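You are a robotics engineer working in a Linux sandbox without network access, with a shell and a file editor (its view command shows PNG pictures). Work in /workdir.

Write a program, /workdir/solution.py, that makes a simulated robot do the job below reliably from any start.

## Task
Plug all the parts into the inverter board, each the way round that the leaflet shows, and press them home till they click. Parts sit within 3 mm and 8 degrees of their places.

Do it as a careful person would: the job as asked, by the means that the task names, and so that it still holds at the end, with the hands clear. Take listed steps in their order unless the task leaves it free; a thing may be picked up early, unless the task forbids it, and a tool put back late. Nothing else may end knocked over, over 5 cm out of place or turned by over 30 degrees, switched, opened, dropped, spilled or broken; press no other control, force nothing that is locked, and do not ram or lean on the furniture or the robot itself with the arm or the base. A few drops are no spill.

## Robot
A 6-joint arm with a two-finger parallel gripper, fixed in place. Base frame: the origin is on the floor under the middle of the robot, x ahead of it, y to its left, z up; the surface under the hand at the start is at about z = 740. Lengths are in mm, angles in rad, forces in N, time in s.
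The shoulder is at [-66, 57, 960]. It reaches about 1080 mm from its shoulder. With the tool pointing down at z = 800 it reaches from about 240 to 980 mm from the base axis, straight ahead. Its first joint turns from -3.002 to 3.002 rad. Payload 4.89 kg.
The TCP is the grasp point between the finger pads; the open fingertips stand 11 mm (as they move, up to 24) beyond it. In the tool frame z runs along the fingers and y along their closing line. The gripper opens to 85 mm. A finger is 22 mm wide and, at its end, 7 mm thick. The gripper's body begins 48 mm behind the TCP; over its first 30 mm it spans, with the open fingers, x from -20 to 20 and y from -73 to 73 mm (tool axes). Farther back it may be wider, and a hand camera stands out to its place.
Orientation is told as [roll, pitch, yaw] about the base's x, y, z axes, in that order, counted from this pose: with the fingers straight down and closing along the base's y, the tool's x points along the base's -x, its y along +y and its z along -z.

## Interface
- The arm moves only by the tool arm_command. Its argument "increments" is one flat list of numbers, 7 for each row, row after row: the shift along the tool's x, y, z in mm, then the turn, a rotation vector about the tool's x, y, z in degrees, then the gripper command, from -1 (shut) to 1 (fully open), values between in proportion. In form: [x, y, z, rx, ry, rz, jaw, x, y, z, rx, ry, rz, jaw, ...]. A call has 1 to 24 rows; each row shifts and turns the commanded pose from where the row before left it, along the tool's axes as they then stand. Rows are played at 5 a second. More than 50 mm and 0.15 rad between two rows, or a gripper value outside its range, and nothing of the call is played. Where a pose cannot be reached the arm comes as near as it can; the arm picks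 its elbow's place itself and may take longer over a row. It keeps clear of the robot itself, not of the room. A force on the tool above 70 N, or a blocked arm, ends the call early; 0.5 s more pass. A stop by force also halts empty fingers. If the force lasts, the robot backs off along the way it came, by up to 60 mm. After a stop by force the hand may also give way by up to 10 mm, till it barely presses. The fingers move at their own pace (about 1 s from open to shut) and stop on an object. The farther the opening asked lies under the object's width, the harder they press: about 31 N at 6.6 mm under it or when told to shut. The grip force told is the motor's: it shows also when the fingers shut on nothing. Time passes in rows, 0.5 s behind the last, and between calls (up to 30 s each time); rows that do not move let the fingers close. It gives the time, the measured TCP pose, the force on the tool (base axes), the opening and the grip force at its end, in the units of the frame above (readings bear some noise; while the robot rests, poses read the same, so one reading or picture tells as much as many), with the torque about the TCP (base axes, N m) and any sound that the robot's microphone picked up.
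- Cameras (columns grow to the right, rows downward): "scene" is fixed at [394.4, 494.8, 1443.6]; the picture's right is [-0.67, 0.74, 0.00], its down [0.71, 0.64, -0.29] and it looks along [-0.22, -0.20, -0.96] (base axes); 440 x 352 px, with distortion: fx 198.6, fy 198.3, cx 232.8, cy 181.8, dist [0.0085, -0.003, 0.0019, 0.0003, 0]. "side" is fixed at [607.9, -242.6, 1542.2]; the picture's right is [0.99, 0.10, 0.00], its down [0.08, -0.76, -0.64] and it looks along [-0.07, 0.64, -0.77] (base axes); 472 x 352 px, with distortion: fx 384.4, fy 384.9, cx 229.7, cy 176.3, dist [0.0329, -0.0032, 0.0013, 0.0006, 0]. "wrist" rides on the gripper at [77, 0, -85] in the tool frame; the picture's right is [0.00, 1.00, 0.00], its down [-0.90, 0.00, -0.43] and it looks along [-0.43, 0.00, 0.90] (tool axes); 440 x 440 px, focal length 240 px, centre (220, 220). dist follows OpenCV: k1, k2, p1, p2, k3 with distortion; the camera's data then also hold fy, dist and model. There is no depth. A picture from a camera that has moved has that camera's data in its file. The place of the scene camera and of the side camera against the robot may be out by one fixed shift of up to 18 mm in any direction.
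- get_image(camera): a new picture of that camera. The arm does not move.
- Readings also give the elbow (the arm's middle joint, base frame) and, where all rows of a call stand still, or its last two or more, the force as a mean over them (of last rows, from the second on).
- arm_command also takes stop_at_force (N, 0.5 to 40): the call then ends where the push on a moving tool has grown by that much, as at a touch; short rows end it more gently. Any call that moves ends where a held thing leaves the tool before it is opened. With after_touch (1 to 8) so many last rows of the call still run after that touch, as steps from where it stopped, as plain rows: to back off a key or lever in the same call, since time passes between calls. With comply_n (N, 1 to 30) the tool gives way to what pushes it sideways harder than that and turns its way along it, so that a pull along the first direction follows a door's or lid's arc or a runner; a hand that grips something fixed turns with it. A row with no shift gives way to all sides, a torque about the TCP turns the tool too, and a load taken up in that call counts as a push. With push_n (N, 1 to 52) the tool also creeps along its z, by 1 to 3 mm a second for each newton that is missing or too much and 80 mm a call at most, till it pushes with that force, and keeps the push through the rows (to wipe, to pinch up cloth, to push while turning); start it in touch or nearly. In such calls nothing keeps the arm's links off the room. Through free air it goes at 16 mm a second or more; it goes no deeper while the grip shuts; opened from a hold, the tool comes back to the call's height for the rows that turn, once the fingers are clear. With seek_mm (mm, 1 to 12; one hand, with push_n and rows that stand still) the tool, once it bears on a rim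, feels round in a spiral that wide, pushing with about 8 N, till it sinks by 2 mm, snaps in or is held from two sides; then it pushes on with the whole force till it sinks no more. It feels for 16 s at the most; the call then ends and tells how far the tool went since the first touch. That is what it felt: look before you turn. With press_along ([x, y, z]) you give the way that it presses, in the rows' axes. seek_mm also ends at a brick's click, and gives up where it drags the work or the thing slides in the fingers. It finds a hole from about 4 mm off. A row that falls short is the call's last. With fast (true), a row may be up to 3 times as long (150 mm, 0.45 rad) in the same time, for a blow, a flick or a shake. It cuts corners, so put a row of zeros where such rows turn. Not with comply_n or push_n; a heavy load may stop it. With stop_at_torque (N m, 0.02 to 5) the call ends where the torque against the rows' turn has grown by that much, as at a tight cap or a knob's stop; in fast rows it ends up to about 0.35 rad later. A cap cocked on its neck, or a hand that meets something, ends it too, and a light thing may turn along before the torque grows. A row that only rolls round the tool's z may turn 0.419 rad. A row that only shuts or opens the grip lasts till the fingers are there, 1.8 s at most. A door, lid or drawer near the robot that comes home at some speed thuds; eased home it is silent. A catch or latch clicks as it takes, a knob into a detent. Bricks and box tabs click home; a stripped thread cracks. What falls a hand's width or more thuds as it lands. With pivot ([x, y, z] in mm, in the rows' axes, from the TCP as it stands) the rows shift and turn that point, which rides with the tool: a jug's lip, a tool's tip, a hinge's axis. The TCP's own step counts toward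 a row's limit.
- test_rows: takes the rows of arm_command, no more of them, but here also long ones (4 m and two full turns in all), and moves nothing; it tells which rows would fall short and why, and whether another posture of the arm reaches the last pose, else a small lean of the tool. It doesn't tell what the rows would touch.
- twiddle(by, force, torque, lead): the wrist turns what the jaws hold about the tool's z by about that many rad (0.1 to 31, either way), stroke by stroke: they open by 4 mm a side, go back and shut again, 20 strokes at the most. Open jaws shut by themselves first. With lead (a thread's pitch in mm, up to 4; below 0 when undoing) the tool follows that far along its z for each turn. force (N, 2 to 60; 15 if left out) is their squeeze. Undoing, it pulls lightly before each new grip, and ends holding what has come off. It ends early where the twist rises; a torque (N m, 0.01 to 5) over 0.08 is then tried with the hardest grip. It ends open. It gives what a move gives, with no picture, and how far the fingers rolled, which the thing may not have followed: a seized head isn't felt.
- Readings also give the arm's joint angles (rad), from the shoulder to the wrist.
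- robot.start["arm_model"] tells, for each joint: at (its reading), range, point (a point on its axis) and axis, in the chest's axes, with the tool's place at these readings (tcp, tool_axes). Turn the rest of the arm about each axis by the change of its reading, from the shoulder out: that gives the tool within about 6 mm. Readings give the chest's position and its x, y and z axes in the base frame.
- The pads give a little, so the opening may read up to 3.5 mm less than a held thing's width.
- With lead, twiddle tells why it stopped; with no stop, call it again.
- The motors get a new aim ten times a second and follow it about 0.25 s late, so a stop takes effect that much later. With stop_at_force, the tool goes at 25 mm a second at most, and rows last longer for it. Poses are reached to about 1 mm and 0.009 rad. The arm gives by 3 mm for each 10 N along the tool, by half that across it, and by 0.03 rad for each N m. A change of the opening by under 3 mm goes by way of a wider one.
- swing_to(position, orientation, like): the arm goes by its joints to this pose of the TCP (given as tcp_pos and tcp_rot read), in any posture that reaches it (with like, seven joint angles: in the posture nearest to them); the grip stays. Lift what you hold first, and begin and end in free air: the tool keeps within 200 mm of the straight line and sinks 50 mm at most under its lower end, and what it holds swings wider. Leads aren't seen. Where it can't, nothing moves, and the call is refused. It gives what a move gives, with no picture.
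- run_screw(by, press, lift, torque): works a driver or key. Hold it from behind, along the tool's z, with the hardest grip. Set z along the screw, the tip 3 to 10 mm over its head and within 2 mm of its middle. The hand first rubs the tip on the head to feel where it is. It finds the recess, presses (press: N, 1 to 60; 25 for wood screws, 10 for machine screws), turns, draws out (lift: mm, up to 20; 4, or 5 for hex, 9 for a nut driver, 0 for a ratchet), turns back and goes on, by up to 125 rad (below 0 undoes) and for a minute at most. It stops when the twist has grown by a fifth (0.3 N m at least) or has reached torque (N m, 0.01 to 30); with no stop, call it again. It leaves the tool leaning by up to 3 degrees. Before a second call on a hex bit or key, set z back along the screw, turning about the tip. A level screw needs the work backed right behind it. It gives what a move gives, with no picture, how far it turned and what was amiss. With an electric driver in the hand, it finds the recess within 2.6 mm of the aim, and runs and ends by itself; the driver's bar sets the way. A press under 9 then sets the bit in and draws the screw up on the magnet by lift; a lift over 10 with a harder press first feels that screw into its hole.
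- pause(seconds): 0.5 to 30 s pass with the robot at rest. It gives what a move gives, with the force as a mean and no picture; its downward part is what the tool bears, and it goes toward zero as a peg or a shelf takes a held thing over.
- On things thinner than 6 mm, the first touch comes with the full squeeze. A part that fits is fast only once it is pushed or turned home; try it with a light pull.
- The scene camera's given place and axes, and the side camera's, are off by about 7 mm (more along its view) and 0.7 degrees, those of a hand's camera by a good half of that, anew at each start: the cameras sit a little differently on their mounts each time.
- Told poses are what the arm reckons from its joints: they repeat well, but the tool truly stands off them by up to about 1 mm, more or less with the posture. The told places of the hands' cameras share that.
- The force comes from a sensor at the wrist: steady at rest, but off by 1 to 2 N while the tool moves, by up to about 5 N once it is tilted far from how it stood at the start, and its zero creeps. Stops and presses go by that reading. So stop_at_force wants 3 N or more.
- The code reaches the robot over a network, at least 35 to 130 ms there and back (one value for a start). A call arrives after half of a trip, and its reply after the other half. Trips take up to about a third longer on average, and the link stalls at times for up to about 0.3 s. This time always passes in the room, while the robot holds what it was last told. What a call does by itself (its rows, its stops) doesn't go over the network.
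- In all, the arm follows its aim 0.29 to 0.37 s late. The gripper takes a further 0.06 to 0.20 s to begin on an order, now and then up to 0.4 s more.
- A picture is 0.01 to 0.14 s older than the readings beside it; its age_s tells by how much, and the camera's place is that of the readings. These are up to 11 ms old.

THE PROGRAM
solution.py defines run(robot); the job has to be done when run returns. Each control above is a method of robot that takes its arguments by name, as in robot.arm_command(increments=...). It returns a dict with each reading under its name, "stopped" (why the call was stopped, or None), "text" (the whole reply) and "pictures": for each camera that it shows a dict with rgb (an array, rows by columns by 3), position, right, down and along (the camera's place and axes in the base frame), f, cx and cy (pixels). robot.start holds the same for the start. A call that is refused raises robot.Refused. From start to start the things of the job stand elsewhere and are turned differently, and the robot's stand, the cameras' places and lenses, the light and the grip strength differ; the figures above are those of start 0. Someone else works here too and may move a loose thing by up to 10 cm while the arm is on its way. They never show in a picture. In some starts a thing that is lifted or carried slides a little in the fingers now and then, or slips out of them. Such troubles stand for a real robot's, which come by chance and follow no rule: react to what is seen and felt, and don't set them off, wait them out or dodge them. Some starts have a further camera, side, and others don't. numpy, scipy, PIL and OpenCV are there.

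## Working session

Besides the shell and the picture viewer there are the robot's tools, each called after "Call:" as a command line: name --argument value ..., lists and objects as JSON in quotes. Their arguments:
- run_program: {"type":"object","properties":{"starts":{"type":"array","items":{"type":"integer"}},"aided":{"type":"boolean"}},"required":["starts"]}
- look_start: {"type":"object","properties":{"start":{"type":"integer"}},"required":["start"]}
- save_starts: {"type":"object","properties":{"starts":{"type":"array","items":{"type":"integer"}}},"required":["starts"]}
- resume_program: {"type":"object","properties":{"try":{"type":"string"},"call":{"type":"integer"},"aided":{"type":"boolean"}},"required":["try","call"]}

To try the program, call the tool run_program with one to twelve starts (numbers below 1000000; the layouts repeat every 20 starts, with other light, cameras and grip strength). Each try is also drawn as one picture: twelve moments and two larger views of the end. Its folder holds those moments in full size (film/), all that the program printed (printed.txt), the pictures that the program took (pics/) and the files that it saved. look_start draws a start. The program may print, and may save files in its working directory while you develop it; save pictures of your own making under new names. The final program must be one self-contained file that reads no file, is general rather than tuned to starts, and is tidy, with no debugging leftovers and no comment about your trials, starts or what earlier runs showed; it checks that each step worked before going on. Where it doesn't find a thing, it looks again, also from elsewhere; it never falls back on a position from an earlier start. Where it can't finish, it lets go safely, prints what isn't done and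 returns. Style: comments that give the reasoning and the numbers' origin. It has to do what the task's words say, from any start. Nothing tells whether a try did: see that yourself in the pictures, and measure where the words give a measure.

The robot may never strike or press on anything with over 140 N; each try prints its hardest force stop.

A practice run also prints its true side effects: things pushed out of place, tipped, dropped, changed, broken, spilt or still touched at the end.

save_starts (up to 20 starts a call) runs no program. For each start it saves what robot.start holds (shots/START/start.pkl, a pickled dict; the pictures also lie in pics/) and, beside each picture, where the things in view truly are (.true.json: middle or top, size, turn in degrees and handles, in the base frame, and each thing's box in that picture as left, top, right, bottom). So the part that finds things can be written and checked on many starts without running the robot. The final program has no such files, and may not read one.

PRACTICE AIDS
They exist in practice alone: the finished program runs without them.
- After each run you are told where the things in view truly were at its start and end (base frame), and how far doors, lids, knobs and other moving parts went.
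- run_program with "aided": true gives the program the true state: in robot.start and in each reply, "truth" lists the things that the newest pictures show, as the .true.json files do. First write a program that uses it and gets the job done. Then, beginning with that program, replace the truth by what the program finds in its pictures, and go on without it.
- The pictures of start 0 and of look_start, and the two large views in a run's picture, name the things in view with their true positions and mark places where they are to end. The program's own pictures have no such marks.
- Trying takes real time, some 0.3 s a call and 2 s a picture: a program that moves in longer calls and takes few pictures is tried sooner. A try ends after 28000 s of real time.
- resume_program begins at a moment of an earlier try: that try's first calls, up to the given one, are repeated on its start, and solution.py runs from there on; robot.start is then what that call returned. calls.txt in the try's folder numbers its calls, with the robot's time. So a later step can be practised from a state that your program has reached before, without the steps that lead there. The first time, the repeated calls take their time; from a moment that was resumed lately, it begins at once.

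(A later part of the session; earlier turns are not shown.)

```bash
cd /workdir && cat src/a_geometry.py src/a2_paints.py src/b_shapes.py
```

```text
import functools
import itertools
import math

import cv2
import numpy as np
from scipy.spatial import ConvexHull, KDTree
from scipy.spatial.transform import Rotation

# ======================================================================================
# Poses: 4 x 4 matrices, lengths in mm
# ======================================================================================

X, Y, Z = np.eye(3)
TOOL_DOWN = np.diag([-1.0, 1.0, -1.0])  # the tool's axes at roll = pitch = yaw = 0


def unit(v):
    v = np.asarray(v, float)
    return v / np.maximum(np.linalg.norm(v, axis=-1, keepdims=True), 1e-12)


def turn(axis, degrees):
    return cv2.Rodrigues(unit(axis) * np.radians(degrees))[0]


def pose(R=None, p=(0, 0, 0)):
    T = np.eye(4)
    if R is not None:
        T[:3, :3] = R
    T[:3, 3] = p
    return T


def inverse(T):
    return pose(T[:3, :3].T, -T[:3, :3].T @ T[:3, 3])


def place(T, points):
    return np.asarray(points, float) @ T[:3, :3].T + T[:3, 3]


def shifted(T, by):
    return pose(T[:3, :3], T[:3, 3] + by)


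def rotvec(R):
    return Rotation.from_matrix(R).as_rotvec()


def twisted(T, twist, about):
    """T shifted by twist[:3] and turned by the rotation vector twist[3:] about a point."""
    R = cv2.Rodrigues(np.array(twist[3:6], float))[0]
    return pose(R, about - R @ about + twist[:3]) @ T


def twist_between(A, B, point=(0, 0, 0)):
    """Shift of a point that rides on A, and the rotation vector, which take A to B."""
    return np.r_[place(B, point) - place(A, point), rotvec(B[:3, :3] @ A[:3, :3].T)]


def apart(A, B, point=(0, 0, 0)):
    """How far two poses differ: mm at the given point, and degrees."""
    twist = twist_between(A, B, point)
    return np.linalg.norm(twist[:3]), np.degrees(np.linalg.norm(twist[3:]))


def between(A, B, share, point=(0, 0, 0)):
    return twisted(A, share * twist_between(A, B, point), place(A, point))


def heading(v):
    return np.degrees(np.arctan2(v[1], v[0]))


def level(degrees):
    return np.array([np.cos(np.radians(degrees)), np.sin(np.radians(degrees)), 0.0])


# ======================================================================================
# Paints
# ======================================================================================

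# Hue and its leeway (degrees), range of saturation and range of brightness of each paint, as
# measured in pictures that are balanced so that the grey mat reads 150, 150, 150.
PAINTS = {
    "mat": (0, 180, (0, 0.04), (70, 225)),
    "table": (141, 10, (0.1, 0.18), (30, 230)),
    "pcb": (141, 9, (0.15, 0.7), (45, 170)),
    "black": (0, 180, (0, 0.1), (0, 90)),
    "grey": (0, 180, (0, 0.08), (25, 190)),
    "white": (0, 180, (0, 0.13), (90, 500)),
    "print": (0, 180, (0, 0.1), (0, 500)),
    "metal": (0, 180, (0, 0.2), (65, 500)),
    "navy": (-137, 20, (0.13, 0.6), (22, 170)),
    "blue": (-144, 5, (0.38, 0.72), (55, 270)),
    "yellow": (50, 7, (0.42, 0.85), (90, 330)),
    "gold": (49, 9, (0.35, 0.85), (50, 260)),
    "copper": (38, 9, (0.45, 0.85), (45, 200)),
    "orange": (22, 4, (0.43, 0.8), (65, 320)),
    "green": (123, 5, (0.29, 0.62), (40, 220)),
    "purple": (-92, 13, (0.18, 0.75), (28, 140)),
    "red": (0, 6, (0.32, 0.95), (30, 150)),
}
# "any" is for print, holes and other patches that are of no one colour.
PAINT = {name: index for index, name in enumerate([*PAINTS, "any"])}


def likeness_to_paints(rgb):
    """For each paint, how well each pixel fits it, from 0 to 1. Grain is about 2.5 levels."""
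    red, green, blue = cv2.split(rgb)
    value = np.maximum(np.maximum(red, green), blue)
    chroma, hue = cv2.cartToPolar(red - (green + blue) / 2, 0.866 * (green - blue), angleInDegrees=True)
    maps = np.zeros((len(PAINT), *value.shape), np.float32)
    for index, (middle, leeway, saturation, brightness) in enumerate(PAINTS.values()):
        off_hue = np.maximum(np.abs((hue - middle + 180) % 360 - 180) - leeway, 0) * (np.pi / 180)
        off_chroma = chroma - np.clip(chroma, saturation[0] * value, saturation[1] * value)
        off_value = value - np.clip(value, *brightness)
        maps[index] = np.exp(-0.5 * ((off_hue * chroma / (2 + 0.05 * chroma)) ** 2 +
                                     (off_chroma / (1.5 + 0.025 * value)) ** 2 +
                                     (off_value / (3 + 0.1 * value)) ** 2))
    return maps

# ======================================================================================
# Shapes: every thing is a set of boxes and cylinders with flat marks on them
# ======================================================================================

# Axes in which a prism's outline is drawn, for each direction in which it is drawn out.
PRISM_AXES = {"z": np.array([X, Y, Z]), "y": np.array([X, Z, Y]), "x": np.array([Y, Z, X])}


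def ball_of_directions(count):
    """Directions spread evenly, on a golden spiral."""
    z = 1 - 2 * (np.arange(count) + 0.5) / count
    around = np.arange(count) * np.pi * (3 - np.sqrt(5))
    return np.c_[np.sqrt(1 - z * z) * np.cos(around), np.sqrt(1 - z * z) * np.sin(around), z]


DIRECTIONS = ball_of_directions(200)


class Prism:
    """A convex outline drawn out from lo to hi along an axis.

    bevel is the radius of its rounded edges; a smooth prism stands for a cylinder. With facing
    (+1 or -1) it is only a mark on a face that looks that way along the axis. sides gives each
    side a paint of its own. A prism that is not crisp shows no edges worth looking for.
    """

    def __init__(self, outline, lo, hi, paint, axis="z", bevel=0.0, smooth=False, facing=0,
                 sides=None, crisp=True):
        self.outline, self.lo, self.hi = np.array(outline, float), lo, hi  # anticlockwise
        self.axes, self.bevel, self.smooth = PRISM_AXES[axis], bevel, smooth
        self.facing, self.crisp = facing, crisp
        self.paint, self.side_paints = paint, sides or [paint] * len(self.outline)
        self.steps = np.roll(self.outline, -1, 0) - self.outline
        self.outward = unit(self.steps[:, ::-1] * [1, -1])
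        self.corners = np.r_[self.lift(self.outline, lo), self.lift(self.outline, hi)]
        self.normals = np.r_[self.lift(self.outward, 0), [-self.axes[2], self.axes[2]]]
        self.offsets = np.r_[(self.outward * self.outline).sum(1), -lo, hi]

    def lift(self, flat, height):
        return np.c_[flat, np.broadcast_to(height, len(flat))] @ self.axes

    def block(self):
        """Middle, axes, half sizes and radius of the outline's corners, as one row."""
        low, high = np.r_[self.outline.min(0), self.lo], np.r_[self.outline.max(0), self.hi]
        half = (high - low) / 2
        return np.r_[(low + half) @ self.axes, self.axes.ravel(), half, half[:2].min() * self.smooth]

    def edges(self, spacing):
        """Rows of: point, direction, the two faces' normals, bevel, smooth, length stood for."""
        rows = []

        def add(a, b, n1, n2, smooth=False):
            length = np.linalg.norm(b - a)
            count = max(1, int(length / spacing + 0.37))
            for s in (np.arange(count) + 0.5) / count:
                rows.append(np.r_[a + s * (b - a), (b - a) / length, n1, n2, self.bevel, smooth,
                                  length / count])

        n = len(self.outline)
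        low, high, up = self.corners[:n], self.corners[n:], self.axes[2]
        for i in range(n):
            j = (i + 1) % n
            if self.facing:
                add(high[i], high[j], self.facing * up, self.facing * up)
            else:
                add(low[i], low[j], self.normals[i], -up)
                add(high[i], high[j], self.normals[i], up)
                add(low[j], high[j], self.normals[i], self.normals[j],
                    self.smooth and self.side_paints[i] == self.side_paints[j])
        return np.array(rows)

    def skin(self, spacing):
        """Rows of: a point of the surface, its normal, the area that it stands for, its paint."""
        def spread(a, b):
            count = max(1, int(abs(b - a) / spacing + 0.6))
            return a + (b - a) * (np.arange(count) + 0.5) / count

        low, high = self.outline.min(0), self.outline.max(0)
        grid = np.array(list(itertools.product(spread(low[0], high[0]), spread(low[1], high[1]))))
        grid = grid[(grid @ self.outward.T <= self.offsets[:-2] + 1e-6).all(1)]
        area = cv2.contourArea(self.outline.astype(np.float32))
        patches = [(self.lift(grid, height), sign * self.axes[2], area, self.paint)
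                   for sign, height in ((-1, self.lo), (1, self.hi))
                   if self.facing in (0, sign) and len(grid)]
        if not self.facing:
            for corner, step, normal, paint in zip(self.outline, self.steps, self.normals,
                                                   self.side_paints):
                length = np.linalg.norm(step)
                s, h = np.meshgrid(spread(0, length) / length, spread(self.lo, self.hi))
                patches.append((self.lift(corner + s.reshape(-1, 1) * step, h.ravel()), normal,
                                length * (self.hi - self.lo), paint))
        return np.vstack([np.c_[points, np.tile(np.r_[normal, area / len(points), PAINT[paint]],
                                                (len(points), 1))]
                          for points, normal, area, paint in patches])


def rectangle(a, b):
    return [(a[0], b[0]), (a[1], b[0]), (a[1], b[1]), (a[0], b[1])]


def span(width, middle=0.0):
    return middle - width / 2, middle + width / 2


def circle(radius, a=0.0, b=0.0, count=8):
    angles = (np.arange(count) + 0.5) * 2 * np.pi / count
    # The corners lie as far outside the true circle as the sides' middles lie inside it.
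    radius = radius * 2 / (1 + np.cos(np.pi / count))
    return np.c_[a + radius * np.cos(angles), b + radius * np.sin(angles)]


def box(x, y, z, paint, **more):
    return Prism(rectangle(x, y), z[0], z[1], paint, **more)


def mark(outline, height, paint, axis="z", facing=1, crisp=True):
    return Prism(outline, height, height, paint, axis, facing=facing, crisp=crisp)


class Shape:
    """Prisms in one frame."""

    def __init__(self, prisms, edge_spacing=2.0):
        self.prisms, self.edge_spacing = prisms, edge_spacing
        self.solids = [p for p in prisms if not p.facing]
        self.corners = np.vstack([p.corners for p in self.solids])
        self.normals = np.vstack([p.normals for p in self.solids])
        self.offsets = np.concatenate([p.offsets for p in self.solids])
        self.first_face = np.cumsum([0] + [len(p.offsets) for p in self.solids[:-1]])
        self.middle = (self.corners.min(0) + self.corners.max(0)) / 2
        self.radius = np.linalg.norm(self.corners - self.middle, axis=1).max()
        self.blocks = np.array([p.block() for p in self.solids])
        # The paints that each solid may show, its marks' included, as a set of bits.
        self.solid_paints = np.array([
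            sum(1 << PAINT[paint] for paint in {solid.paint, *solid.side_paints} | {
                m.paint for m in prisms if m.facing and
                (m.corners.mean(0) @ solid.normals.T - solid.offsets).max() < 1})
            for solid in self.solids])

    def edges(self):
        edges = np.vstack([p.edges(self.edge_spacing) for p in self.prisms if p.crisp])
        # An edge that is sunk in another prism never shows.
        return edges[self.gap(edges[:, :3] + 0.1 * (edges[:, 6:9] + edges[:, 9:12])) > -0.05]

    @functools.lru_cache(maxsize=None)
    def skin(self, spacing):
        """Rows as Prism.skin gives them, and from which of the DIRECTIONS each can be seen."""
        skins = []
        for i, prism in enumerate(self.prisms):
            skin = prism.skin(spacing * (0.6 if prism.facing else 1))
            bare = self.gap(skin[:, :3] + 0.3 * skin[:, 3:6]) > 0
            for later in self.prisms[i + 1:]:
                if later.facing:
                    outside = (skin[:, :3] @ later.normals.T - later.offsets)[:, :-2].max(1)
                    bare &= (outside > 0) | (skin[:, 3:6] @ later.axes[2] * later.facing < 0.5)
            skins.append(skin[bare])
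        skin = np.vstack(skins)
        lifted = skin[:, :3] + 0.6 * skin[:, 3:6]
        seen = [(skin[:, 3:6] @ d < 0.1) | ~self.hides(lifted, self.middle + 200 * d)
                for d in DIRECTIONS]
        return skin.astype(np.float32), np.array(seen)

    def gap(self, points):
        """Distance of points from the shape (negative inside; an underestimate off its edges)."""
        heights = points @ self.normals.T - self.offsets
        return np.maximum.reduceat(heights, self.first_face, axis=1).min(1)

    def hides(self, points, eye):
        """Which of the points the shape hides from an eye; all in the shape's frame."""
        start = (points @ self.normals.T - self.offsets).astype(np.float32)
        rate = (self.normals @ eye - self.offsets).astype(np.float32) - start
        rate[np.abs(rate) < 1e-6] = 1e-6
        crossing = -start / rate
        enter = np.maximum.reduceat(np.where(rate < 0, crossing, 0), self.first_face, axis=1)
        leave = np.minimum.reduceat(np.where(rate > 0, crossing, 1), self.first_face, axis=1)
        return (leave > np.maximum(enter, 0) + 1e-3).any(1)


class Blocks:
    """The solids of placed shapes, [(shape, pose), ...], for measuring distances."""

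    def __init__(self, placed):
        rows = np.vstack([shape.blocks for shape, _ in placed])
        T = np.array([T for shape, T in placed for _ in shape.blocks])
        self.middles = np.einsum("nij,nj->ni", T[:, :3, :3], rows[:, :3]) + T[:, :3, 3]
        self.axes = rows[:, 3:12].reshape(-1, 3, 3) @ T[:, :3, :3].transpose(0, 2, 1)
        self.halves, self.rounding = rows[:, 12:15], rows[:, 15]
        reach = np.einsum("ni,nij->nj", self.halves, np.abs(self.axes))
        self.low, self.high = self.middles - reach, self.middles + reach

    def gaps(self, points, radii, far):
        """Distance of each ball from the nearest solid (negative inside), far at the most."""
        reach, columns = np.broadcast_to(radii + far, len(points)), points.T.copy()
        low, high = columns - reach, columns + reach
        near = np.flatnonzero((self.high > low.min(1)).all(1) & (self.low < high.max(1)).all(1))
        close = low[2] < self.high[near, 2, None]
        for k in (0, 1):
            close &= (low[k] < self.high[near, k, None]) & (high[k] > self.low[near, k, None])
        solid, ball = np.nonzero(close)
        solid = near[solid]
        local = np.einsum("nij,nj->ni", self.axes[solid], points[ball] - self.middles[solid])
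        out, rounding = np.abs(local) - self.halves[solid], self.rounding[solid]
        side = outside(out[:, 0] + rounding, out[:, 1] + rounding) - rounding
        gaps = np.full(len(points), float(far))
        np.minimum.at(gaps, ball, outside(side, out[:, 2]) + far - reach[ball])
        return gaps


def outside(a, b):
    """Signed distance from a corner, given the signed distances from its two sides."""
    return np.hypot(np.maximum(a, 0), np.maximum(b, 0)) + np.minimum(np.maximum(a, b), 0)
```

```bash
cd /workdir && cat src/d_things.py src/g_parts.py
```

```text
# ======================================================================================
# The kit. Sizes are measured from close pictures, and from the fingers' opening on the parts.
#
# The board's frame has x along its long side, toward the relay; y toward the leaflet; z up from
# the mat. A part's frame stands in the middle of its body's underside and, once the part is
# seated the way round that the leaflet shows, has the board's axes: the capacitor's stripe
# toward +x, the cards' chips and the terminals' wire holes toward -y, the relay's bar and the
# wide end of the sensor's wedge toward -x.
# ======================================================================================

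PCB_TOP, MAT_THICKNESS = 30.5, 8.0
MAT = ((-390, 390), (-115, 250))
TABLE = ((-600, 600), (-370, 465))


class Kind:
    """A kind of part.

    seats: where its sockets are, with their size, the height of their tops and their paint.
    nests: the black holders on the mat that fit it, each with its turn in degrees.
    grips: where the pads may bear: closing axis, ranges of x, y and z, what it costs, and the
    frame that these are told in if that is not the part's.
    A keyed part's pins fit one way round only; a reversible part is right either way round.
    """

    def __init__(self, name, prisms, seats, socket, nests, grips, keyed=False, reversible=False):
        self.name, self.shape, self.keyed, self.reversible = name, Shape(prisms), keyed, reversible
        self.paint, self.round = prisms[0].paint, prisms[0].smooth and prisms[0].axes[2, 2] == 1
        self.pin_length, self.height = -self.shape.corners[:, 2].min(), self.shape.corners[:, 2].max()
        self.grips = grips
        width, depth, top, paint = socket
        self.seats = [pose(None, (x, y, top)) for x, y in seats]
        self.sockets = [box(span(width, x), span(depth, y), (PCB_TOP - 1, top), paint) for x, y in seats]
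        # A nest is a copy of the socket, 1.5 mm larger, without the top millimetre's lead-in.
        top -= PCB_TOP + 0.9
        self.nests = [pose(turn(Z, degrees), (x, y, top)) for x, y, degrees in nests]
        self.nest_boxes = [box(span((depth if degrees else width) + 1.5, x),
                               span((width if degrees else depth) + 1.5, y), (-1, top), "black")
                           for x, y, degrees in nests]

    def marked(self):
        """Which points of the fine skin lie on the body, but differ from its main paint."""
        skin, _ = self.shape.skin(1.2)
        on_body = Shape(self.shape.solids[:1]).gap(skin[:, :3] - 0.7 * skin[:, 3:6]) < 0
        return on_body & (skin[:, 2] > 1) & ~np.isin(skin[:, 7], (PAINT[self.paint], PAINT["print"], PAINT["any"]))

    def lying(self):
        """The turns that lay the part on each of its sides."""
        return [turn(X, 90) @ turn(Z, roll) for roll in range(0, 360, 45 if self.round else 90)]

    def rests(self):
        """The turns in which it may be found: upright, upside down, on a side, or propped."""
        turns = [np.eye(3), turn(X, 180), *self.lying]
        blocks = self.shape.blocks
        weight_at = np.average(blocks[:, :3], axis=0, weights=blocks[:, 12:15].prod(1))
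        faces = ConvexHull(self.shape.corners).equations
        for normal, offset in zip(faces[:, :3], faces[:, 3]):
            foot = weight_at - (normal @ weight_at + offset) * normal
            stable = (faces[:, :3] @ foot + faces[:, 3]).max() < 0.01
            if stable and all(R[2] @ normal > -0.88 for R in turns):
                turns.append(turn(np.cross(normal, -Z), np.degrees(np.arccos(-normal[2]))))
        return turns


def pins(places, length, width=1.4, depth=1.4):
    return [box(span(width, x), span(depth), (-length, 0), "metal", crisp=width > 5) for x in places]


def card(name, paint, width, height, chip, lamp, tabs, **more):
    chip_x, chip_z = chip
    prisms = [box(span(width), span(1.6), (0, height), paint),
              box(chip_x, (-10.2, -0.8), chip_z, "black", bevel=0.4),
              box(lamp[0], (-4.2, -0.8), lamp[1], "any", crisp=False),
              *[box(span(w, x), span(1.6), (-8, 0), "gold") for x, w in tabs]]
    return Kind(name, prisms, grips=[(Y, chip_x, (-10.2, 0.8), chip_z, 0),
                                     (X, span(width), span(1.6), (0, height), 2),
                                     (X, chip_x, (-10.2, -0.8), chip_z, 2),
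                                     (Z, chip_x, (-10.2, -0.8), chip_z, 4)], keyed=True, **more)


def block_grips(width, depth, height, pin_length):
    """Across either pair of sides; or, only to move the part, from its top to its pins' ends."""
    return [(X, span(width), span(depth), (0, height), 0.2),
            (Y, span(width), span(depth), (0, height), 0),
            (Z, span(width - 8), span(2), (-pin_length, height), 4)]


def ring_grip(degrees, reach, cost):
    """Through the middle of the choke's ring, aslant: to its far side, or on to a pin's end."""
    return X, (-19, reach), span(12), span(2.6), cost, pose(turn(Y, degrees), 23.3 * Z)


def terminal(name, paint, width, screws, **more):
    prisms = [box(span(width), span(16.7), (0, 20.8), paint, bevel=0.7),
              *[box(span(6, x), span(6), (-8.5, 0), paint, bevel=0.5) for x in screws],
              *[mark(circle(2.85, x, 0, 10), 21.1, "metal") for x in screws],
              *[mark(rectangle(span(6.6, x), (6, 14)), -8.55, "black", "y", -1) for x in screws]]
    return Kind(name, prisms, grips=block_grips(width, 16.7, 20.8, 8.5), **more)


# In the order of the leaflet's steps.
KINDS = [
    card("gate driver card", "purple", 35.8, 34.2, chip=((-14.9, 6.2), (15.5, 32.3)),
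         lamp=((9.7, 15.1), (21.2, 29.3)), tabs=((-7.2, 16.5), (10.5, 9.2)),
         seats=[(-24, 58), (26, 58), (-24, 13), (26, 13)], socket=(40.2, 9.2, 41, "black"),
         nests=[(-270, 120, 0), (-200, 120, 0), (200, 120, 0), (270, 120, 0)]),
    Kind("capacitor",
         [Prism(circle(14.85, count=30), 0, 40.1, "navy", bevel=1, smooth=True,
                sides=["white"] * 2 + ["navy"] * 25 + ["white"] * 3),
          *pins((-5, 5), 6), mark(circle(11.5, count=20), 40.3, "metal"),
          mark(rectangle((11.1, 14.4), span(11.4)), 40.6, "white")],
         seats=[(-94, -36), (-94, 11), (-94, 58)], socket=(26.2, 22.2, 38, "black"),
         nests=[(-200, 50, 0), (-270, 50, 90), (-340, 50, 0)],
         grips=[(X, span(30), span(1), (1, 39), 0), (Z, span(11), span(1.4), (-6, 40.1), 4)]),
    Kind("current sensor",
         [box(span(29.8), span(13.4), (0, 27.4), "blue", bevel=0.7), *pins((-9, 3, 9), 6.6),
          mark([(-9.5, -4.6), (10, -0.9), (10, 0.9), (-9.5, 4.6)], 27.7, "white")],
         seats=[(95, 8)], socket=(30.4, 14.4, 39, "white"), nests=[(270, 50, 90)],
         grips=block_grips(29.8, 13.4, 27.4, 6.6), keyed=True),
    Kind("ring choke",
         [Prism(circle(17.9, 0, 23.3, 30), -6.4, 6.4, "copper", "y", bevel=1.5, smooth=True),
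          box(span(35.7), span(19.6), (0, 4.7), "black", bevel=0.5), *pins((-12, 12), 6.6),
          *[mark(circle(9.2, 0, 23.3, 16), 6.4 * side, "any", "y", side) for side in (-1, 1)]],
         seats=[(95, 55)], socket=(36.4, 20.4, 39, "white"), nests=[(340, 50, 0)],
         grips=[(Y, span(26), span(16), (11, 38), 0), ring_grip(0, 19, 0.2),
                *[ring_grip(side * 15, 19, 2) for side in (-1, 1)],
                *[ring_grip(degrees, 32.4, 6) for degrees in (67, 113)]],
         reversible=True),
    card("control card", "red", 60, 40.6, chip=((-25, 10.4), (20.2, 37.9)),
         lamp=((18.4, 23.5), (27.6, 35.7)), tabs=((-9.4, 34.4), (19.4, 13.1)),
         seats=[(4, -28)], socket=(64.2, 9.2, 41, "black"), nests=[(210, -15, 0)]),
    Kind("relay",
         [box(span(28.8), span(25.8), (0, 25.4), "black", bevel=0.7),
          *pins((-8,), 8.6, 5, 1), *pins((3, 9.5), 8.6, 2.8, 1),
          mark(rectangle((-12.7, -6), span(22.5)), 25.7, "white"),
          mark(rectangle((-4, 12.5), span(19)), 25.7, "print", crisp=False)],
         seats=[(100, -36)], socket=(32.3, 26.3, 41, "grey"), nests=[(200, 50, 0)],
         grips=block_grips(28.8, 25.8, 25.4, 8.6), keyed=True),
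    Kind("fuse",
         [box(span(28.8), span(6.6), (0, 18.6), "yellow", bevel=0.5),
          box(span(28.8), span(8.6), (18.5, 22), "yellow", bevel=0.5), *pins((-8, 8), 11.6, 8.3)],
         seats=[(-45, -68), (0, -68)], socket=(34.2, 12.3, 44, "black"),
         nests=[(-200, -15, 0), (-270, -15, 90)],
         grips=[(X, span(28.8), span(6.6), (0, 22), 0), (Y, span(28.8), span(8.6), (18.5, 22), 0),
                (Z, span(22), span(1.4), (-11.6, 22), 4)], reversible=True),
    terminal("green terminal block", "green", 30.5, (-10.2, 0, 10.2), seats=[(55, -72)],
             socket=(34.9, 14.4, 41, "green"), nests=[(300, -15, 0)]),
    terminal("orange terminal block", "orange", 20.2, (-5.1, 5.1), seats=[(-112, -73)],
             socket=(24.7, 14.4, 41, "orange"), nests=[(-340, -15, 0)]),
]


def board_prisms():
    heat_sink = box(span(270), span(170), (-1, PCB_TOP - 1.5), "grey", crisp=False)
    pcb = box(span(270), span(170), (PCB_TOP - 1.6, PCB_TOP), "pcb")
    # White bars beside the capacitors' sockets show where the stripes go.
    bars = [mark(rectangle((-77.8, -69.3), span(22.5, y)), PCB_TOP, "white") for y in (-36, 11, 58)]
    return [heat_sink, pcb, *bars, *[p for kind in KINDS for p in kind.sockets + kind.nest_boxes]]


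BOARD = Shape(board_prisms(), edge_spacing=4.0)
# The mat has black sides, and black lettering in one corner.
MAT_SHAPE = Shape([box(*MAT, (-MAT_THICKNESS, 0), "mat"),
                   box(MAT[0], span(0.2, MAT[1][0]), (-MAT_THICKNESS, 0), "black"),
                   box(MAT[0], span(0.2, MAT[1][1]), (-MAT_THICKNESS, 0), "black"),
                   box(span(0.2, MAT[0][0]), MAT[1], (-MAT_THICKNESS, 0), "black"),
                   box(span(0.2, MAT[0][1]), MAT[1], (-MAT_THICKNESS, 0), "black"),
                   box((-378, -285), (-110, -96), (-1, 0), "black")])
# The table stands in a corner of the room. Nothing lower than its top is of use to the arm.
TABLE_SHAPE = Shape([box(span(4000), span(4000), (-300, -MAT_THICKNESS), "table")])
WALLS = Shape([box(span(4000), (TABLE[1][1], 900), (-MAT_THICKNESS, 1500), "any"),
               box((TABLE[0][1], 1100), span(4000), (-MAT_THICKNESS, 1500), "any")])
# The leaflet, 420 by 325 mm, stands just behind the mat and leans back by 28 degrees.
LEAFLET = Shape([box(span(422), (0, 80), (-10, 328), "any")])
GROUND_SHAPES = [(MAT_SHAPE, pose()), (TABLE_SHAPE, pose())]
FIXTURES = [(BOARD, pose()), (WALLS, pose()), (LEAFLET, pose(turn(X, -28.3), (0, 253, -MAT_THICKNESS)))]

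# ======================================================================================
# The hand and the arm, as balls
# ======================================================================================

FULL_OPENING, PAD_WIDTH, PAD_LENGTH = 85.0, 22.0, 37.5
# The wrist camera in the tool's frame, as the robot tells it: right, down, along, place.
MOUNT = pose(np.array([[0, 1, 0], [-0.9028, 0, -0.43], [-0.43, 0, 0.9028]]).T, (76.9, 0, -83.6))


def fingertip(opening):
    """How far the fingertips stand beyond the TCP: they swing on links of 57.5 mm."""
    return math.sqrt(57.5 ** 2 - (37 - (85.4 - opening) / 2) ** 2) - 33


def balls(x, y, z, radius):
    """Balls that fill a box, as rows of middle and radius."""
    def spread(low, high):
        inner = max(high - low - 2 * radius, 0)
        return (low + high) / 2 + np.linspace(-0.5, 0.5, math.ceil(inner / (1.6 * radius)) + 1) * inner

    return np.array([(*p, radius) for p in itertools.product(spread(*x), spread(*y), spread(*z))])


def rod(a, b, radius):
    count = math.ceil(np.linalg.norm(np.subtract(b, a)) / (1.2 * radius)) + 1
    return np.c_[np.linspace(a, b, count), np.full(count, radius)]


# A finger, with y counted out from the pad's face and z from its tip: the tip's corners, the
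# pad, the stiffener behind it, the knuckle.
FINGER = np.vstack([[(x, y, 0, 0) for x in (-11, -5.5, 0, 5.5, 11) for y in (0, 7.5)],
                    balls((-11, 11), (0, 7.5), (-12, 0), 2),
                    balls((-11, 11), (0, 7.5), (-39, -10), 3.75),
                    balls((-8, 8), (6, 14), (-38, -7), 4),
                    balls((-12, 12), (10, 22), (-42, -29), 6),
                    balls((-14, 14), (0, 32), (-58, -37), 7)])
# Palm, motor, coupling and force sensor; then the camera with its strut.
PALM = np.vstack([balls((-24, 24), (-38, 38), (-100, -62), 13), rod((0, 0, -108), (0, 0, -205), 43),
                  balls((66, 104), (-18, 18), (-114, -76), 10), rod((40, 0, -125), (80, 0, -105), 10)])


@functools.lru_cache(maxsize=None)
def hand_balls(opening):
    """The hand at an opening, in the tool's frame; the fingers' balls come first."""
    half, tip = opening / 2, fingertip(opening)
    crank = math.radians(-11 + 46 * (1 - opening / FULL_OPENING))
    elbow = (30.6 + 32 * math.cos(crank), -83.5 + 32 * math.sin(crank))
    links = np.vstack([rod((x, 13, -77.5), (x, half + 7.5, tip - 44.5), 7) for x in (-13, 0, 13)] +
                      [rod((x, *elbow), (x, half + 25.5, tip - 51), 8) for x in (-6, 6)] +
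                      [rod((x, *elbow), (x, 30.6, -83.5), 9) for x in (-6, 6)])
    finger, mirror = FINGER + (0, half, tip, 0), (1, -1, 1, 1)
    return np.vstack([finger, finger * mirror, links, links * mirror, PALM])


def arm_balls(q):
    """The wrist's housings and the forearm at these joint angles, in the base's frame."""
    elbow, first, second, third = chain(q)[1]
    return np.vstack([rod(elbow, first, 52), rod(first, second, 60), rod(second, third, 60)])

# ======================================================================================
# Finding parts in the views, and which way round they are
# ======================================================================================

# Rounds of a search: poses kept, tries for each, their spread in mm and degrees, skin spacing.
WIDE_SEARCH = [(400, 14, 7, 6, 5.0), (90, 16, 5, 8, 5.0), (40, 30, 4, 9, 5.0), (20, 40, 3, 8, 3.5)]
NEAR_SEARCH = [(12, 50, 2, 6, 3.5), (8, 60, 1.5, 4, 3.5), (6, 60, 1, 3, 2.0), (4, 60, 0.7, 2, 2.0)]
LEVEL_SEARCH = [(24, 30, 15, 6, 5.0), (24, 20, 8, 8, 5.0), (10, 24, 4, 6, 5.0), (4, 40, 2, 4, 3.5)]
SLIDE_SEARCH = [(12, 60, 5, 12, 3.5), (6, 60, 2.5, 6, 2.0), (3, 60, 1, 3, 2.0)]


def floor_under(points):
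    """The height of the table, the mat or the board under points."""
    x, y = points[..., 0], points[..., 1]
    on_mat = (x > MAT[0][0]) & (x < MAT[0][1]) & (y > MAT[1][0]) & (y < MAT[1][1])
    return np.where((np.abs(x) < 135) & (np.abs(y) < 85), PCB_TOP, np.where(on_mat, 0, -MAT_THICKNESS))


def on_table(points):
    """Whether points are over the table, clear of its rim, and no higher than a part can lie."""
    low, high = np.transpose([*TABLE, (-50, 150)])
    return ((points > low + 30) & (points < high - 30)).all(-1)


def resting(shape, R, point):
    """The pose of a shape that is turned by R and set down with its middle over a point."""
    T = pose(R, point - R @ shape.middle)
    corners = place(T, shape.corners)
    return shifted(T, Z * (floor_under(corners) - corners[:, 2]).max())


def other_ways(kind, T):
    """Poses in which a part fills much the same space as at T, but another way round."""
    quarter = [turn(Z, degrees) for degrees in range(0, 360, 30 if kind.round else 90)]
    ups = [np.eye(3), turn(X, 180)] + ([] if kind.round else [turn(a, d) for a in (X, Y) for d in (90, -90)])
    # The body is what the eye goes by, not the pins.
    middle = Z * kind.height / 2
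    return np.array([T @ pose(up @ R, middle - up @ R @ middle) for up in ups for R in quarter])


def same_way(kind, A, B):
    return any(apart(A, twin)[1] < 35 for twin in both_ways([B], kind.reversible))


def both_ways(poses, allowed=True):
    return [T @ twin for T in poses for twin in (pose(), pose(turn(Z, 180)))[:1 + allowed]]


def stands_in(T, holders, mm, degrees):
    """The one of these poses that T is as near to as that, if any."""
    return next((holder for holder in holders if np.linalg.norm((T - holder)[:3, 3]) < mm and
                 apart(T, holder)[1] < degrees), None)


class Sight:
    """What several views show round one point, beyond the known things."""

    def __init__(self, views, known, point, rng, radius=70, held=False):
        self.evidence = [Evidence(view, known, point, radius, held) for view in views
                         if view.shows(point[None], past_hand=False)[0]]
        self.point, self.rng = point, rng

    def score(self, shape, poses, spacing=2.0):
        return sum((e.score(shape, poses, spacing) for e in self.evidence), np.zeros(len(poses)))

    def support(self, shape, T):
        """The pixels of a shape at T that are in sight, the share that fit, and their mean score."""
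        seen, fitting, gain = sum((e.tally(shape, T) for e in self.evidence), np.zeros(3))
        return seen, fitting / max(seen, 1), gain / max(seen, 1)

    def against(self, shape, T):
        """Whether enough of a shape at T is in sight, and hardly any of it fits."""
        seen, fitting, gain = self.support(shape, T)
        return seen > 200 and fitting + gain < 0.4

    def denies(self, shape, T):
        """Whether the views show clearly that a shape is neither at T nor close to it."""
        return (self.against(shape, T) and
                self.against(shape, self.climb(shape, np.array([T] * 12), SLIDE_SEARCH)[0]))

    def merits(self, kind, poses, edges_met=0):
        """Rates the ways round, in pixels.

        Scores within 3 % of the best are as good, and so are edges within 6 %: then the marks
        decide. A part that fills the space over a nest or a socket most likely stands in it.
        """
        scores, seen = self.score(kind.shape, poses), self.support(kind.shape, poses[0])[0]
        marks = [sum(e.marks_met(kind, T) for e in self.evidence) for T in poses]
        standing = np.array([stands_in(T, both_ways(kind.nests + kind.seats), 6, 12) is not None for T in poses])
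        return (marks - 0.5 * np.maximum(scores.max() - 0.03 * abs(scores.max()) - scores, 0) +
                seen * (0.08 * standing - 0.3 * np.maximum(np.max(edges_met) - 0.06 - edges_met, 0)))

    def best_of(self, shape, fits, handicaps=0):
        """The pose that does best in edges and colours together, of several sharpened fits."""
        poses, edges_met = np.array([fit[0] for fit in fits]), np.array([fit[2] for fit in fits])
        seen = max(self.support(shape, poses[0])[0], 600)
        return poses[np.argmax(edges_met + self.score(shape, poses) / seen - handicaps)]

    def climb(self, shape, poses, rounds, freedom=np.eye(6)):
        """Jolts each pose at random and keeps what scores better. The best come first.

        freedom projects the jolts onto the moves that the part is free to make.
        """
        for keep, tries, shift, degrees, spacing in rounds:
            poses = poses[:keep]
            twists = self.rng.normal(size=(len(poses), tries, 6)) * np.repeat([shift, np.radians(degrees)], 3)
            twists = twists @ freedom * np.linspace(0, 1, tries)[:, None]
            turns = Rotation.from_rotvec(twists[..., 3:].reshape(-1, 3)).as_matrix().reshape(-1, tries, 3, 3)
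            tried = np.repeat(poses[:, None], tries, axis=1)
            middles = tried[..., :3, :3] @ shape.middle + tried[..., :3, 3] + twists[..., :3]
            tried[..., :3, :3] = turns @ tried[..., :3, :3]
            tried[..., :3, 3] = middles - tried[..., :3, :3] @ shape.middle
            scores = self.score(shape, tried.reshape(-1, 4, 4), spacing).reshape(-1, tries)
            poses = tried[np.arange(len(poses)), scores.argmax(1)][np.argsort(-scores.max(1))]
        return poses

    def sharpen(self, shape, T, belief=None, reaches=(4, 3, 2, 2, 1.5)):
        """Fits a shape's edges to those in the views.

        belief: a pose known beforehand and its firmness (inverse covariance of a twist about
        the shape's middle). Returns the pose, the doubt of its rim in mm, the share of edges met.
        """
        expected, firmness = belief or (T, np.diag(np.repeat([2.0, np.radians(6)], 3) ** -2))
        for reach in reaches:
            middle = place(T, shape.middle)
            normal, pull = firmness.copy(), firmness @ twist_between(T, expected, shape.middle)
            met, count = 0, 1
            for evidence in self.evidence:
                view = evidence.view
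                points, directions, lengths = visible_edges(view, shape, T, evidence.shows)
                if len(points) < 5:
                    continue
                rate, off, clear = find_edges(view, view.tones, points, directions, reach)
                slopes = np.c_[rate, np.cross(points - middle, rate)]
                # An edge is good to half a pixel, and its errors go together over some 8 mm.
                weights = clear / (1 + (off / (0.4 * reach)) ** 2) ** 2 * (lengths / 8) / 0.5 ** 2
                normal += slopes.T @ (slopes * weights[:, None])
                pull += slopes.T @ (weights * off)
                met, count = met + (lengths * clear * (np.abs(off) < 0.8)).sum(), count + lengths.sum()
            T = twisted(T, np.linalg.solve(normal, pull), middle)
        lever = np.repeat([1, 0.7 * shape.radius], 3)
        doubt = np.linalg.eigvalsh(normal / np.outer(lever, lever))[0] ** -0.5
        return T, doubt, met / count


class Fit:
    """A part's best pose in a sight, and how far it can be trusted.

    The search starts from the hints, and from every way in which the part may rest there.
    """

    def __init__(self, kind, sight, hints=()):
        shape = kind.shape
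        holders = [T for T in kind.nests + kind.seats if np.linalg.norm((T[:3, 3] - sight.point)[:2]) < 25]
        rests = np.array([[resting(shape, turn(Z, yaw) @ R, sight.point) for yaw in range(0, 360, 15)]
                          for R in kind.rests])
        seeds = np.array([*hints, *holders] * 3 + [*rests.reshape(-1, 4, 4)])
        free = sight.climb(shape, seeds, WIDE_SEARCH + NEAR_SEARCH)[0]
        # Colour alone may draw a free pose into the part's shadow. So the edges choose between
        # that and the best that only slide and turn on the ground.
        slid = np.array([sight.climb(shape, poses, LEVEL_SEARCH, np.diag([1, 1, 0, 0, 0, 1]))[0] for poses in rests])
        slid = slid[np.argsort(-sight.score(shape, slid))[:6]]
        best = sight.best_of(shape, [sight.sharpen(shape, T) for T in [free, *slid, *hints]])
        rivals = other_ways(kind, best)
        rivals = sight.climb(shape, rivals, [(24, 30, 2, 4, 3.5), (24, 30, 1, 2, 3.5)])
        fits = []
        for T in [best, *rivals[np.argsort(-sight.merits(kind, rivals))]]:
            if len(fits) < 4 and not any(same_way(kind, T, other) for other, *_ in fits):
                fits.append(sight.sharpen(shape, T))
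        merits = sight.merits(kind, np.array([fit[0] for fit in fits]), np.array([fit[2] for fit in fits]))
        first, *others = np.argsort(-merits)
        self.pose, self.doubt, self.edges_met = fits[first]
        second = next((i for i in others if not same_way(kind, self.pose, fits[i][0])), first)
        self.rival, self.lead = fits[second][0], merits[first] - merits[second]
        self.seen, self.fitting, self.gain = sight.support(shape, self.pose)
        # True parts come to 1.1 to 2.4 in this sum; shadows, nests and print stay under 1.1.
        # Any large dark thing fits a dark part's paint, but meets under a quarter of its edges.
        # Before a dark ground a dark part explains nothing new; then edges and marks must be plain.
        plausible = self.edges_met > 0.25 if self.gain > 0.1 else self.edges_met > 0.55 and self.lead > 100
        self.strength = (self.fitting + self.gain + self.edges_met) * plausible * on_table(place(self.pose, shape.middle))
        # A shape that is mostly hidden fits too easily. From any side it shows an eighth of its skin.
        whole = shape.skin(2.0)[0][:, 6].sum() / 8 * sum(e.view.scale_at(sight.point) ** 2 for e in sight.evidence)
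        self.strength *= min(1, self.seen / max(0.5 * whole, 150))


def telling(kind, A, B, toward):
    """How well two poses of a part can be told apart from each direction (0 to 1).

    It goes by the patches of one that have nothing of their paint near them in the other.
    """
    skin, seen = kind.shape.skin(2.0)[0], np.zeros(len(toward))
    patches = [np.c_[place(T, skin[:, :3]), 100 * skin[:, 7]] for T in (A, B)]
    for T, own, others in zip((A, B), patches, patches[::-1]):
        lone = skin[KDTree(others).query(own)[0] > 2.5]
        seen += np.maximum(toward @ T[:3, :3] @ lone[:, 3:6].T - 0.15, 0) @ lone[:, 6]
    return seen / (seen.max() + 1)


def likely_places(kind, views, known, count):
    """Where on the table the views agree in showing the part's paint, unaccounted for."""
    x, y = np.meshgrid(np.arange(*TABLE[0], 5.0), np.arange(*TABLE[1], 5.0))
    points = np.dstack([x, y, x])
    points[..., 2] = floor_under(points) + 14
    votes, weights = np.zeros(x.shape), np.zeros(x.shape)
    for view in views:
        evidence, blur = Evidence(view, known), 6 * view.f / view.eye[2]
        maps = np.dstack([np.maximum(evidence.gain[PAINT[kind.paint]], 0), evidence.open]).astype(np.float32)
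        found = sample(cv2.GaussianBlur(maps, (0, 0), blur), view.project(points), cv2.BORDER_CONSTANT)
        # From afar, or at a flat angle, a view tells less.
        weight = np.maximum(unit(view.eye - points)[..., 2], 0) ** 3 * (view.local(points)[..., 2] > 30)
        votes, weights = votes + weight * found[..., 0], weights + weight * found[..., 1]
    votes *= on_table(points) / (weights + 0.4)
    for _ in range(count):
        index = np.unravel_index(votes.argmax(), votes.shape)
        if votes[index] < 0.04:
            return
        yield points[index]
        votes[np.linalg.norm(points - points[index], axis=2) < 28] = 0


def held_pose(kind, view, known, expected, rng):
    """The pose of a part in the hand, from one view. None if the view shows no such part.

    The pads fix all but a slide and a turn in their own plane, and a round part's roll. One view
    tells distance poorly, so the fit is tied to the expected pose unless the view is against it.
    """
    shape, (x, y, z) = kind.shape, view.tool[:3, :3].T
    sight = Sight([view], known, place(expected, shape.middle), rng, held=True)
    moves = np.array([np.r_[x, 0, 0, 0], np.r_[z, 0, 0, 0], np.r_[0, 0, 0, y],
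                      np.r_[0, 0, 0, expected[:3, 2] * kind.round]])
    leeway = moves * np.array([1.5, 1.5, np.radians(3), np.radians(6)])[:, None]
    firmness = np.linalg.inv(leeway.T @ leeway + np.diag(np.repeat([0.6, np.radians(0.7)], 3) ** 2))
    if sight.against(shape, expected):
        expected = sight.climb(shape, np.array([expected] * 12), SLIDE_SEARCH, moves.T @ moves)[0]
    # Edges catch only from close by: so also start from beside a card's thin edge, and from where
    # a slide would take it. The farther that is, the better it has to fit.
    starts = np.array([0 * y, 0.7 * y, -0.7 * y, -3.5 * Z, 3.5 * z, -7 * Z, 7 * z])
    ties, handicaps = (0, 0, 0, 0, 0, 0.6, 0.6), (0, 0.03, 0.03, 0.08, 0.08, 0.13, 0.13)
    fits = [sight.sharpen(shape, shifted(expected, by), (shifted(expected, tie * by), firmness))
            for by, tie in zip(starts, ties)]
    T = sight.best_of(shape, fits, handicaps)
    log('    held', twist_between(expected, T, shape.middle) @ np.kron(np.diag([1, 57.3]), view.tool[:3, :3]), np.array(sight.support(shape, T)))
    return None if sight.denies(shape, T) else T


def board_shift(view, things, point):
    """How far the board round a point shows in a view from where it is reckoned to be.

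    The arm's told poses are out by a millimetre or so that changes with its posture.
    """
    def shows(points):
        seen = view.shows(points)
        for shape, T in things:
            seen &= ~shape.hides(place(inverse(T), points), place(inverse(T), view.eye))
        return seen

    points, directions, lengths = visible_edges(view, BOARD_EDGES, pose(), shows)
    nearness = lengths / 8 * np.exp(-(np.linalg.norm(points - point, axis=1) / 90) ** 2)
    shift = np.zeros(3)
    for reach in (4, 3, 2, 2) if len(points) else ():
        rate, off, clear = find_edges(view, view.plain_tones, points + shift, directions, reach)
        weights = nearness * clear / (1 + (off / (0.4 * reach)) ** 2) ** 2 / 0.7 ** 2
        shift += np.linalg.solve(rate.T @ (rate * weights[:, None]) + np.eye(3), rate.T @ (weights * off) - shift)
    return shift
```

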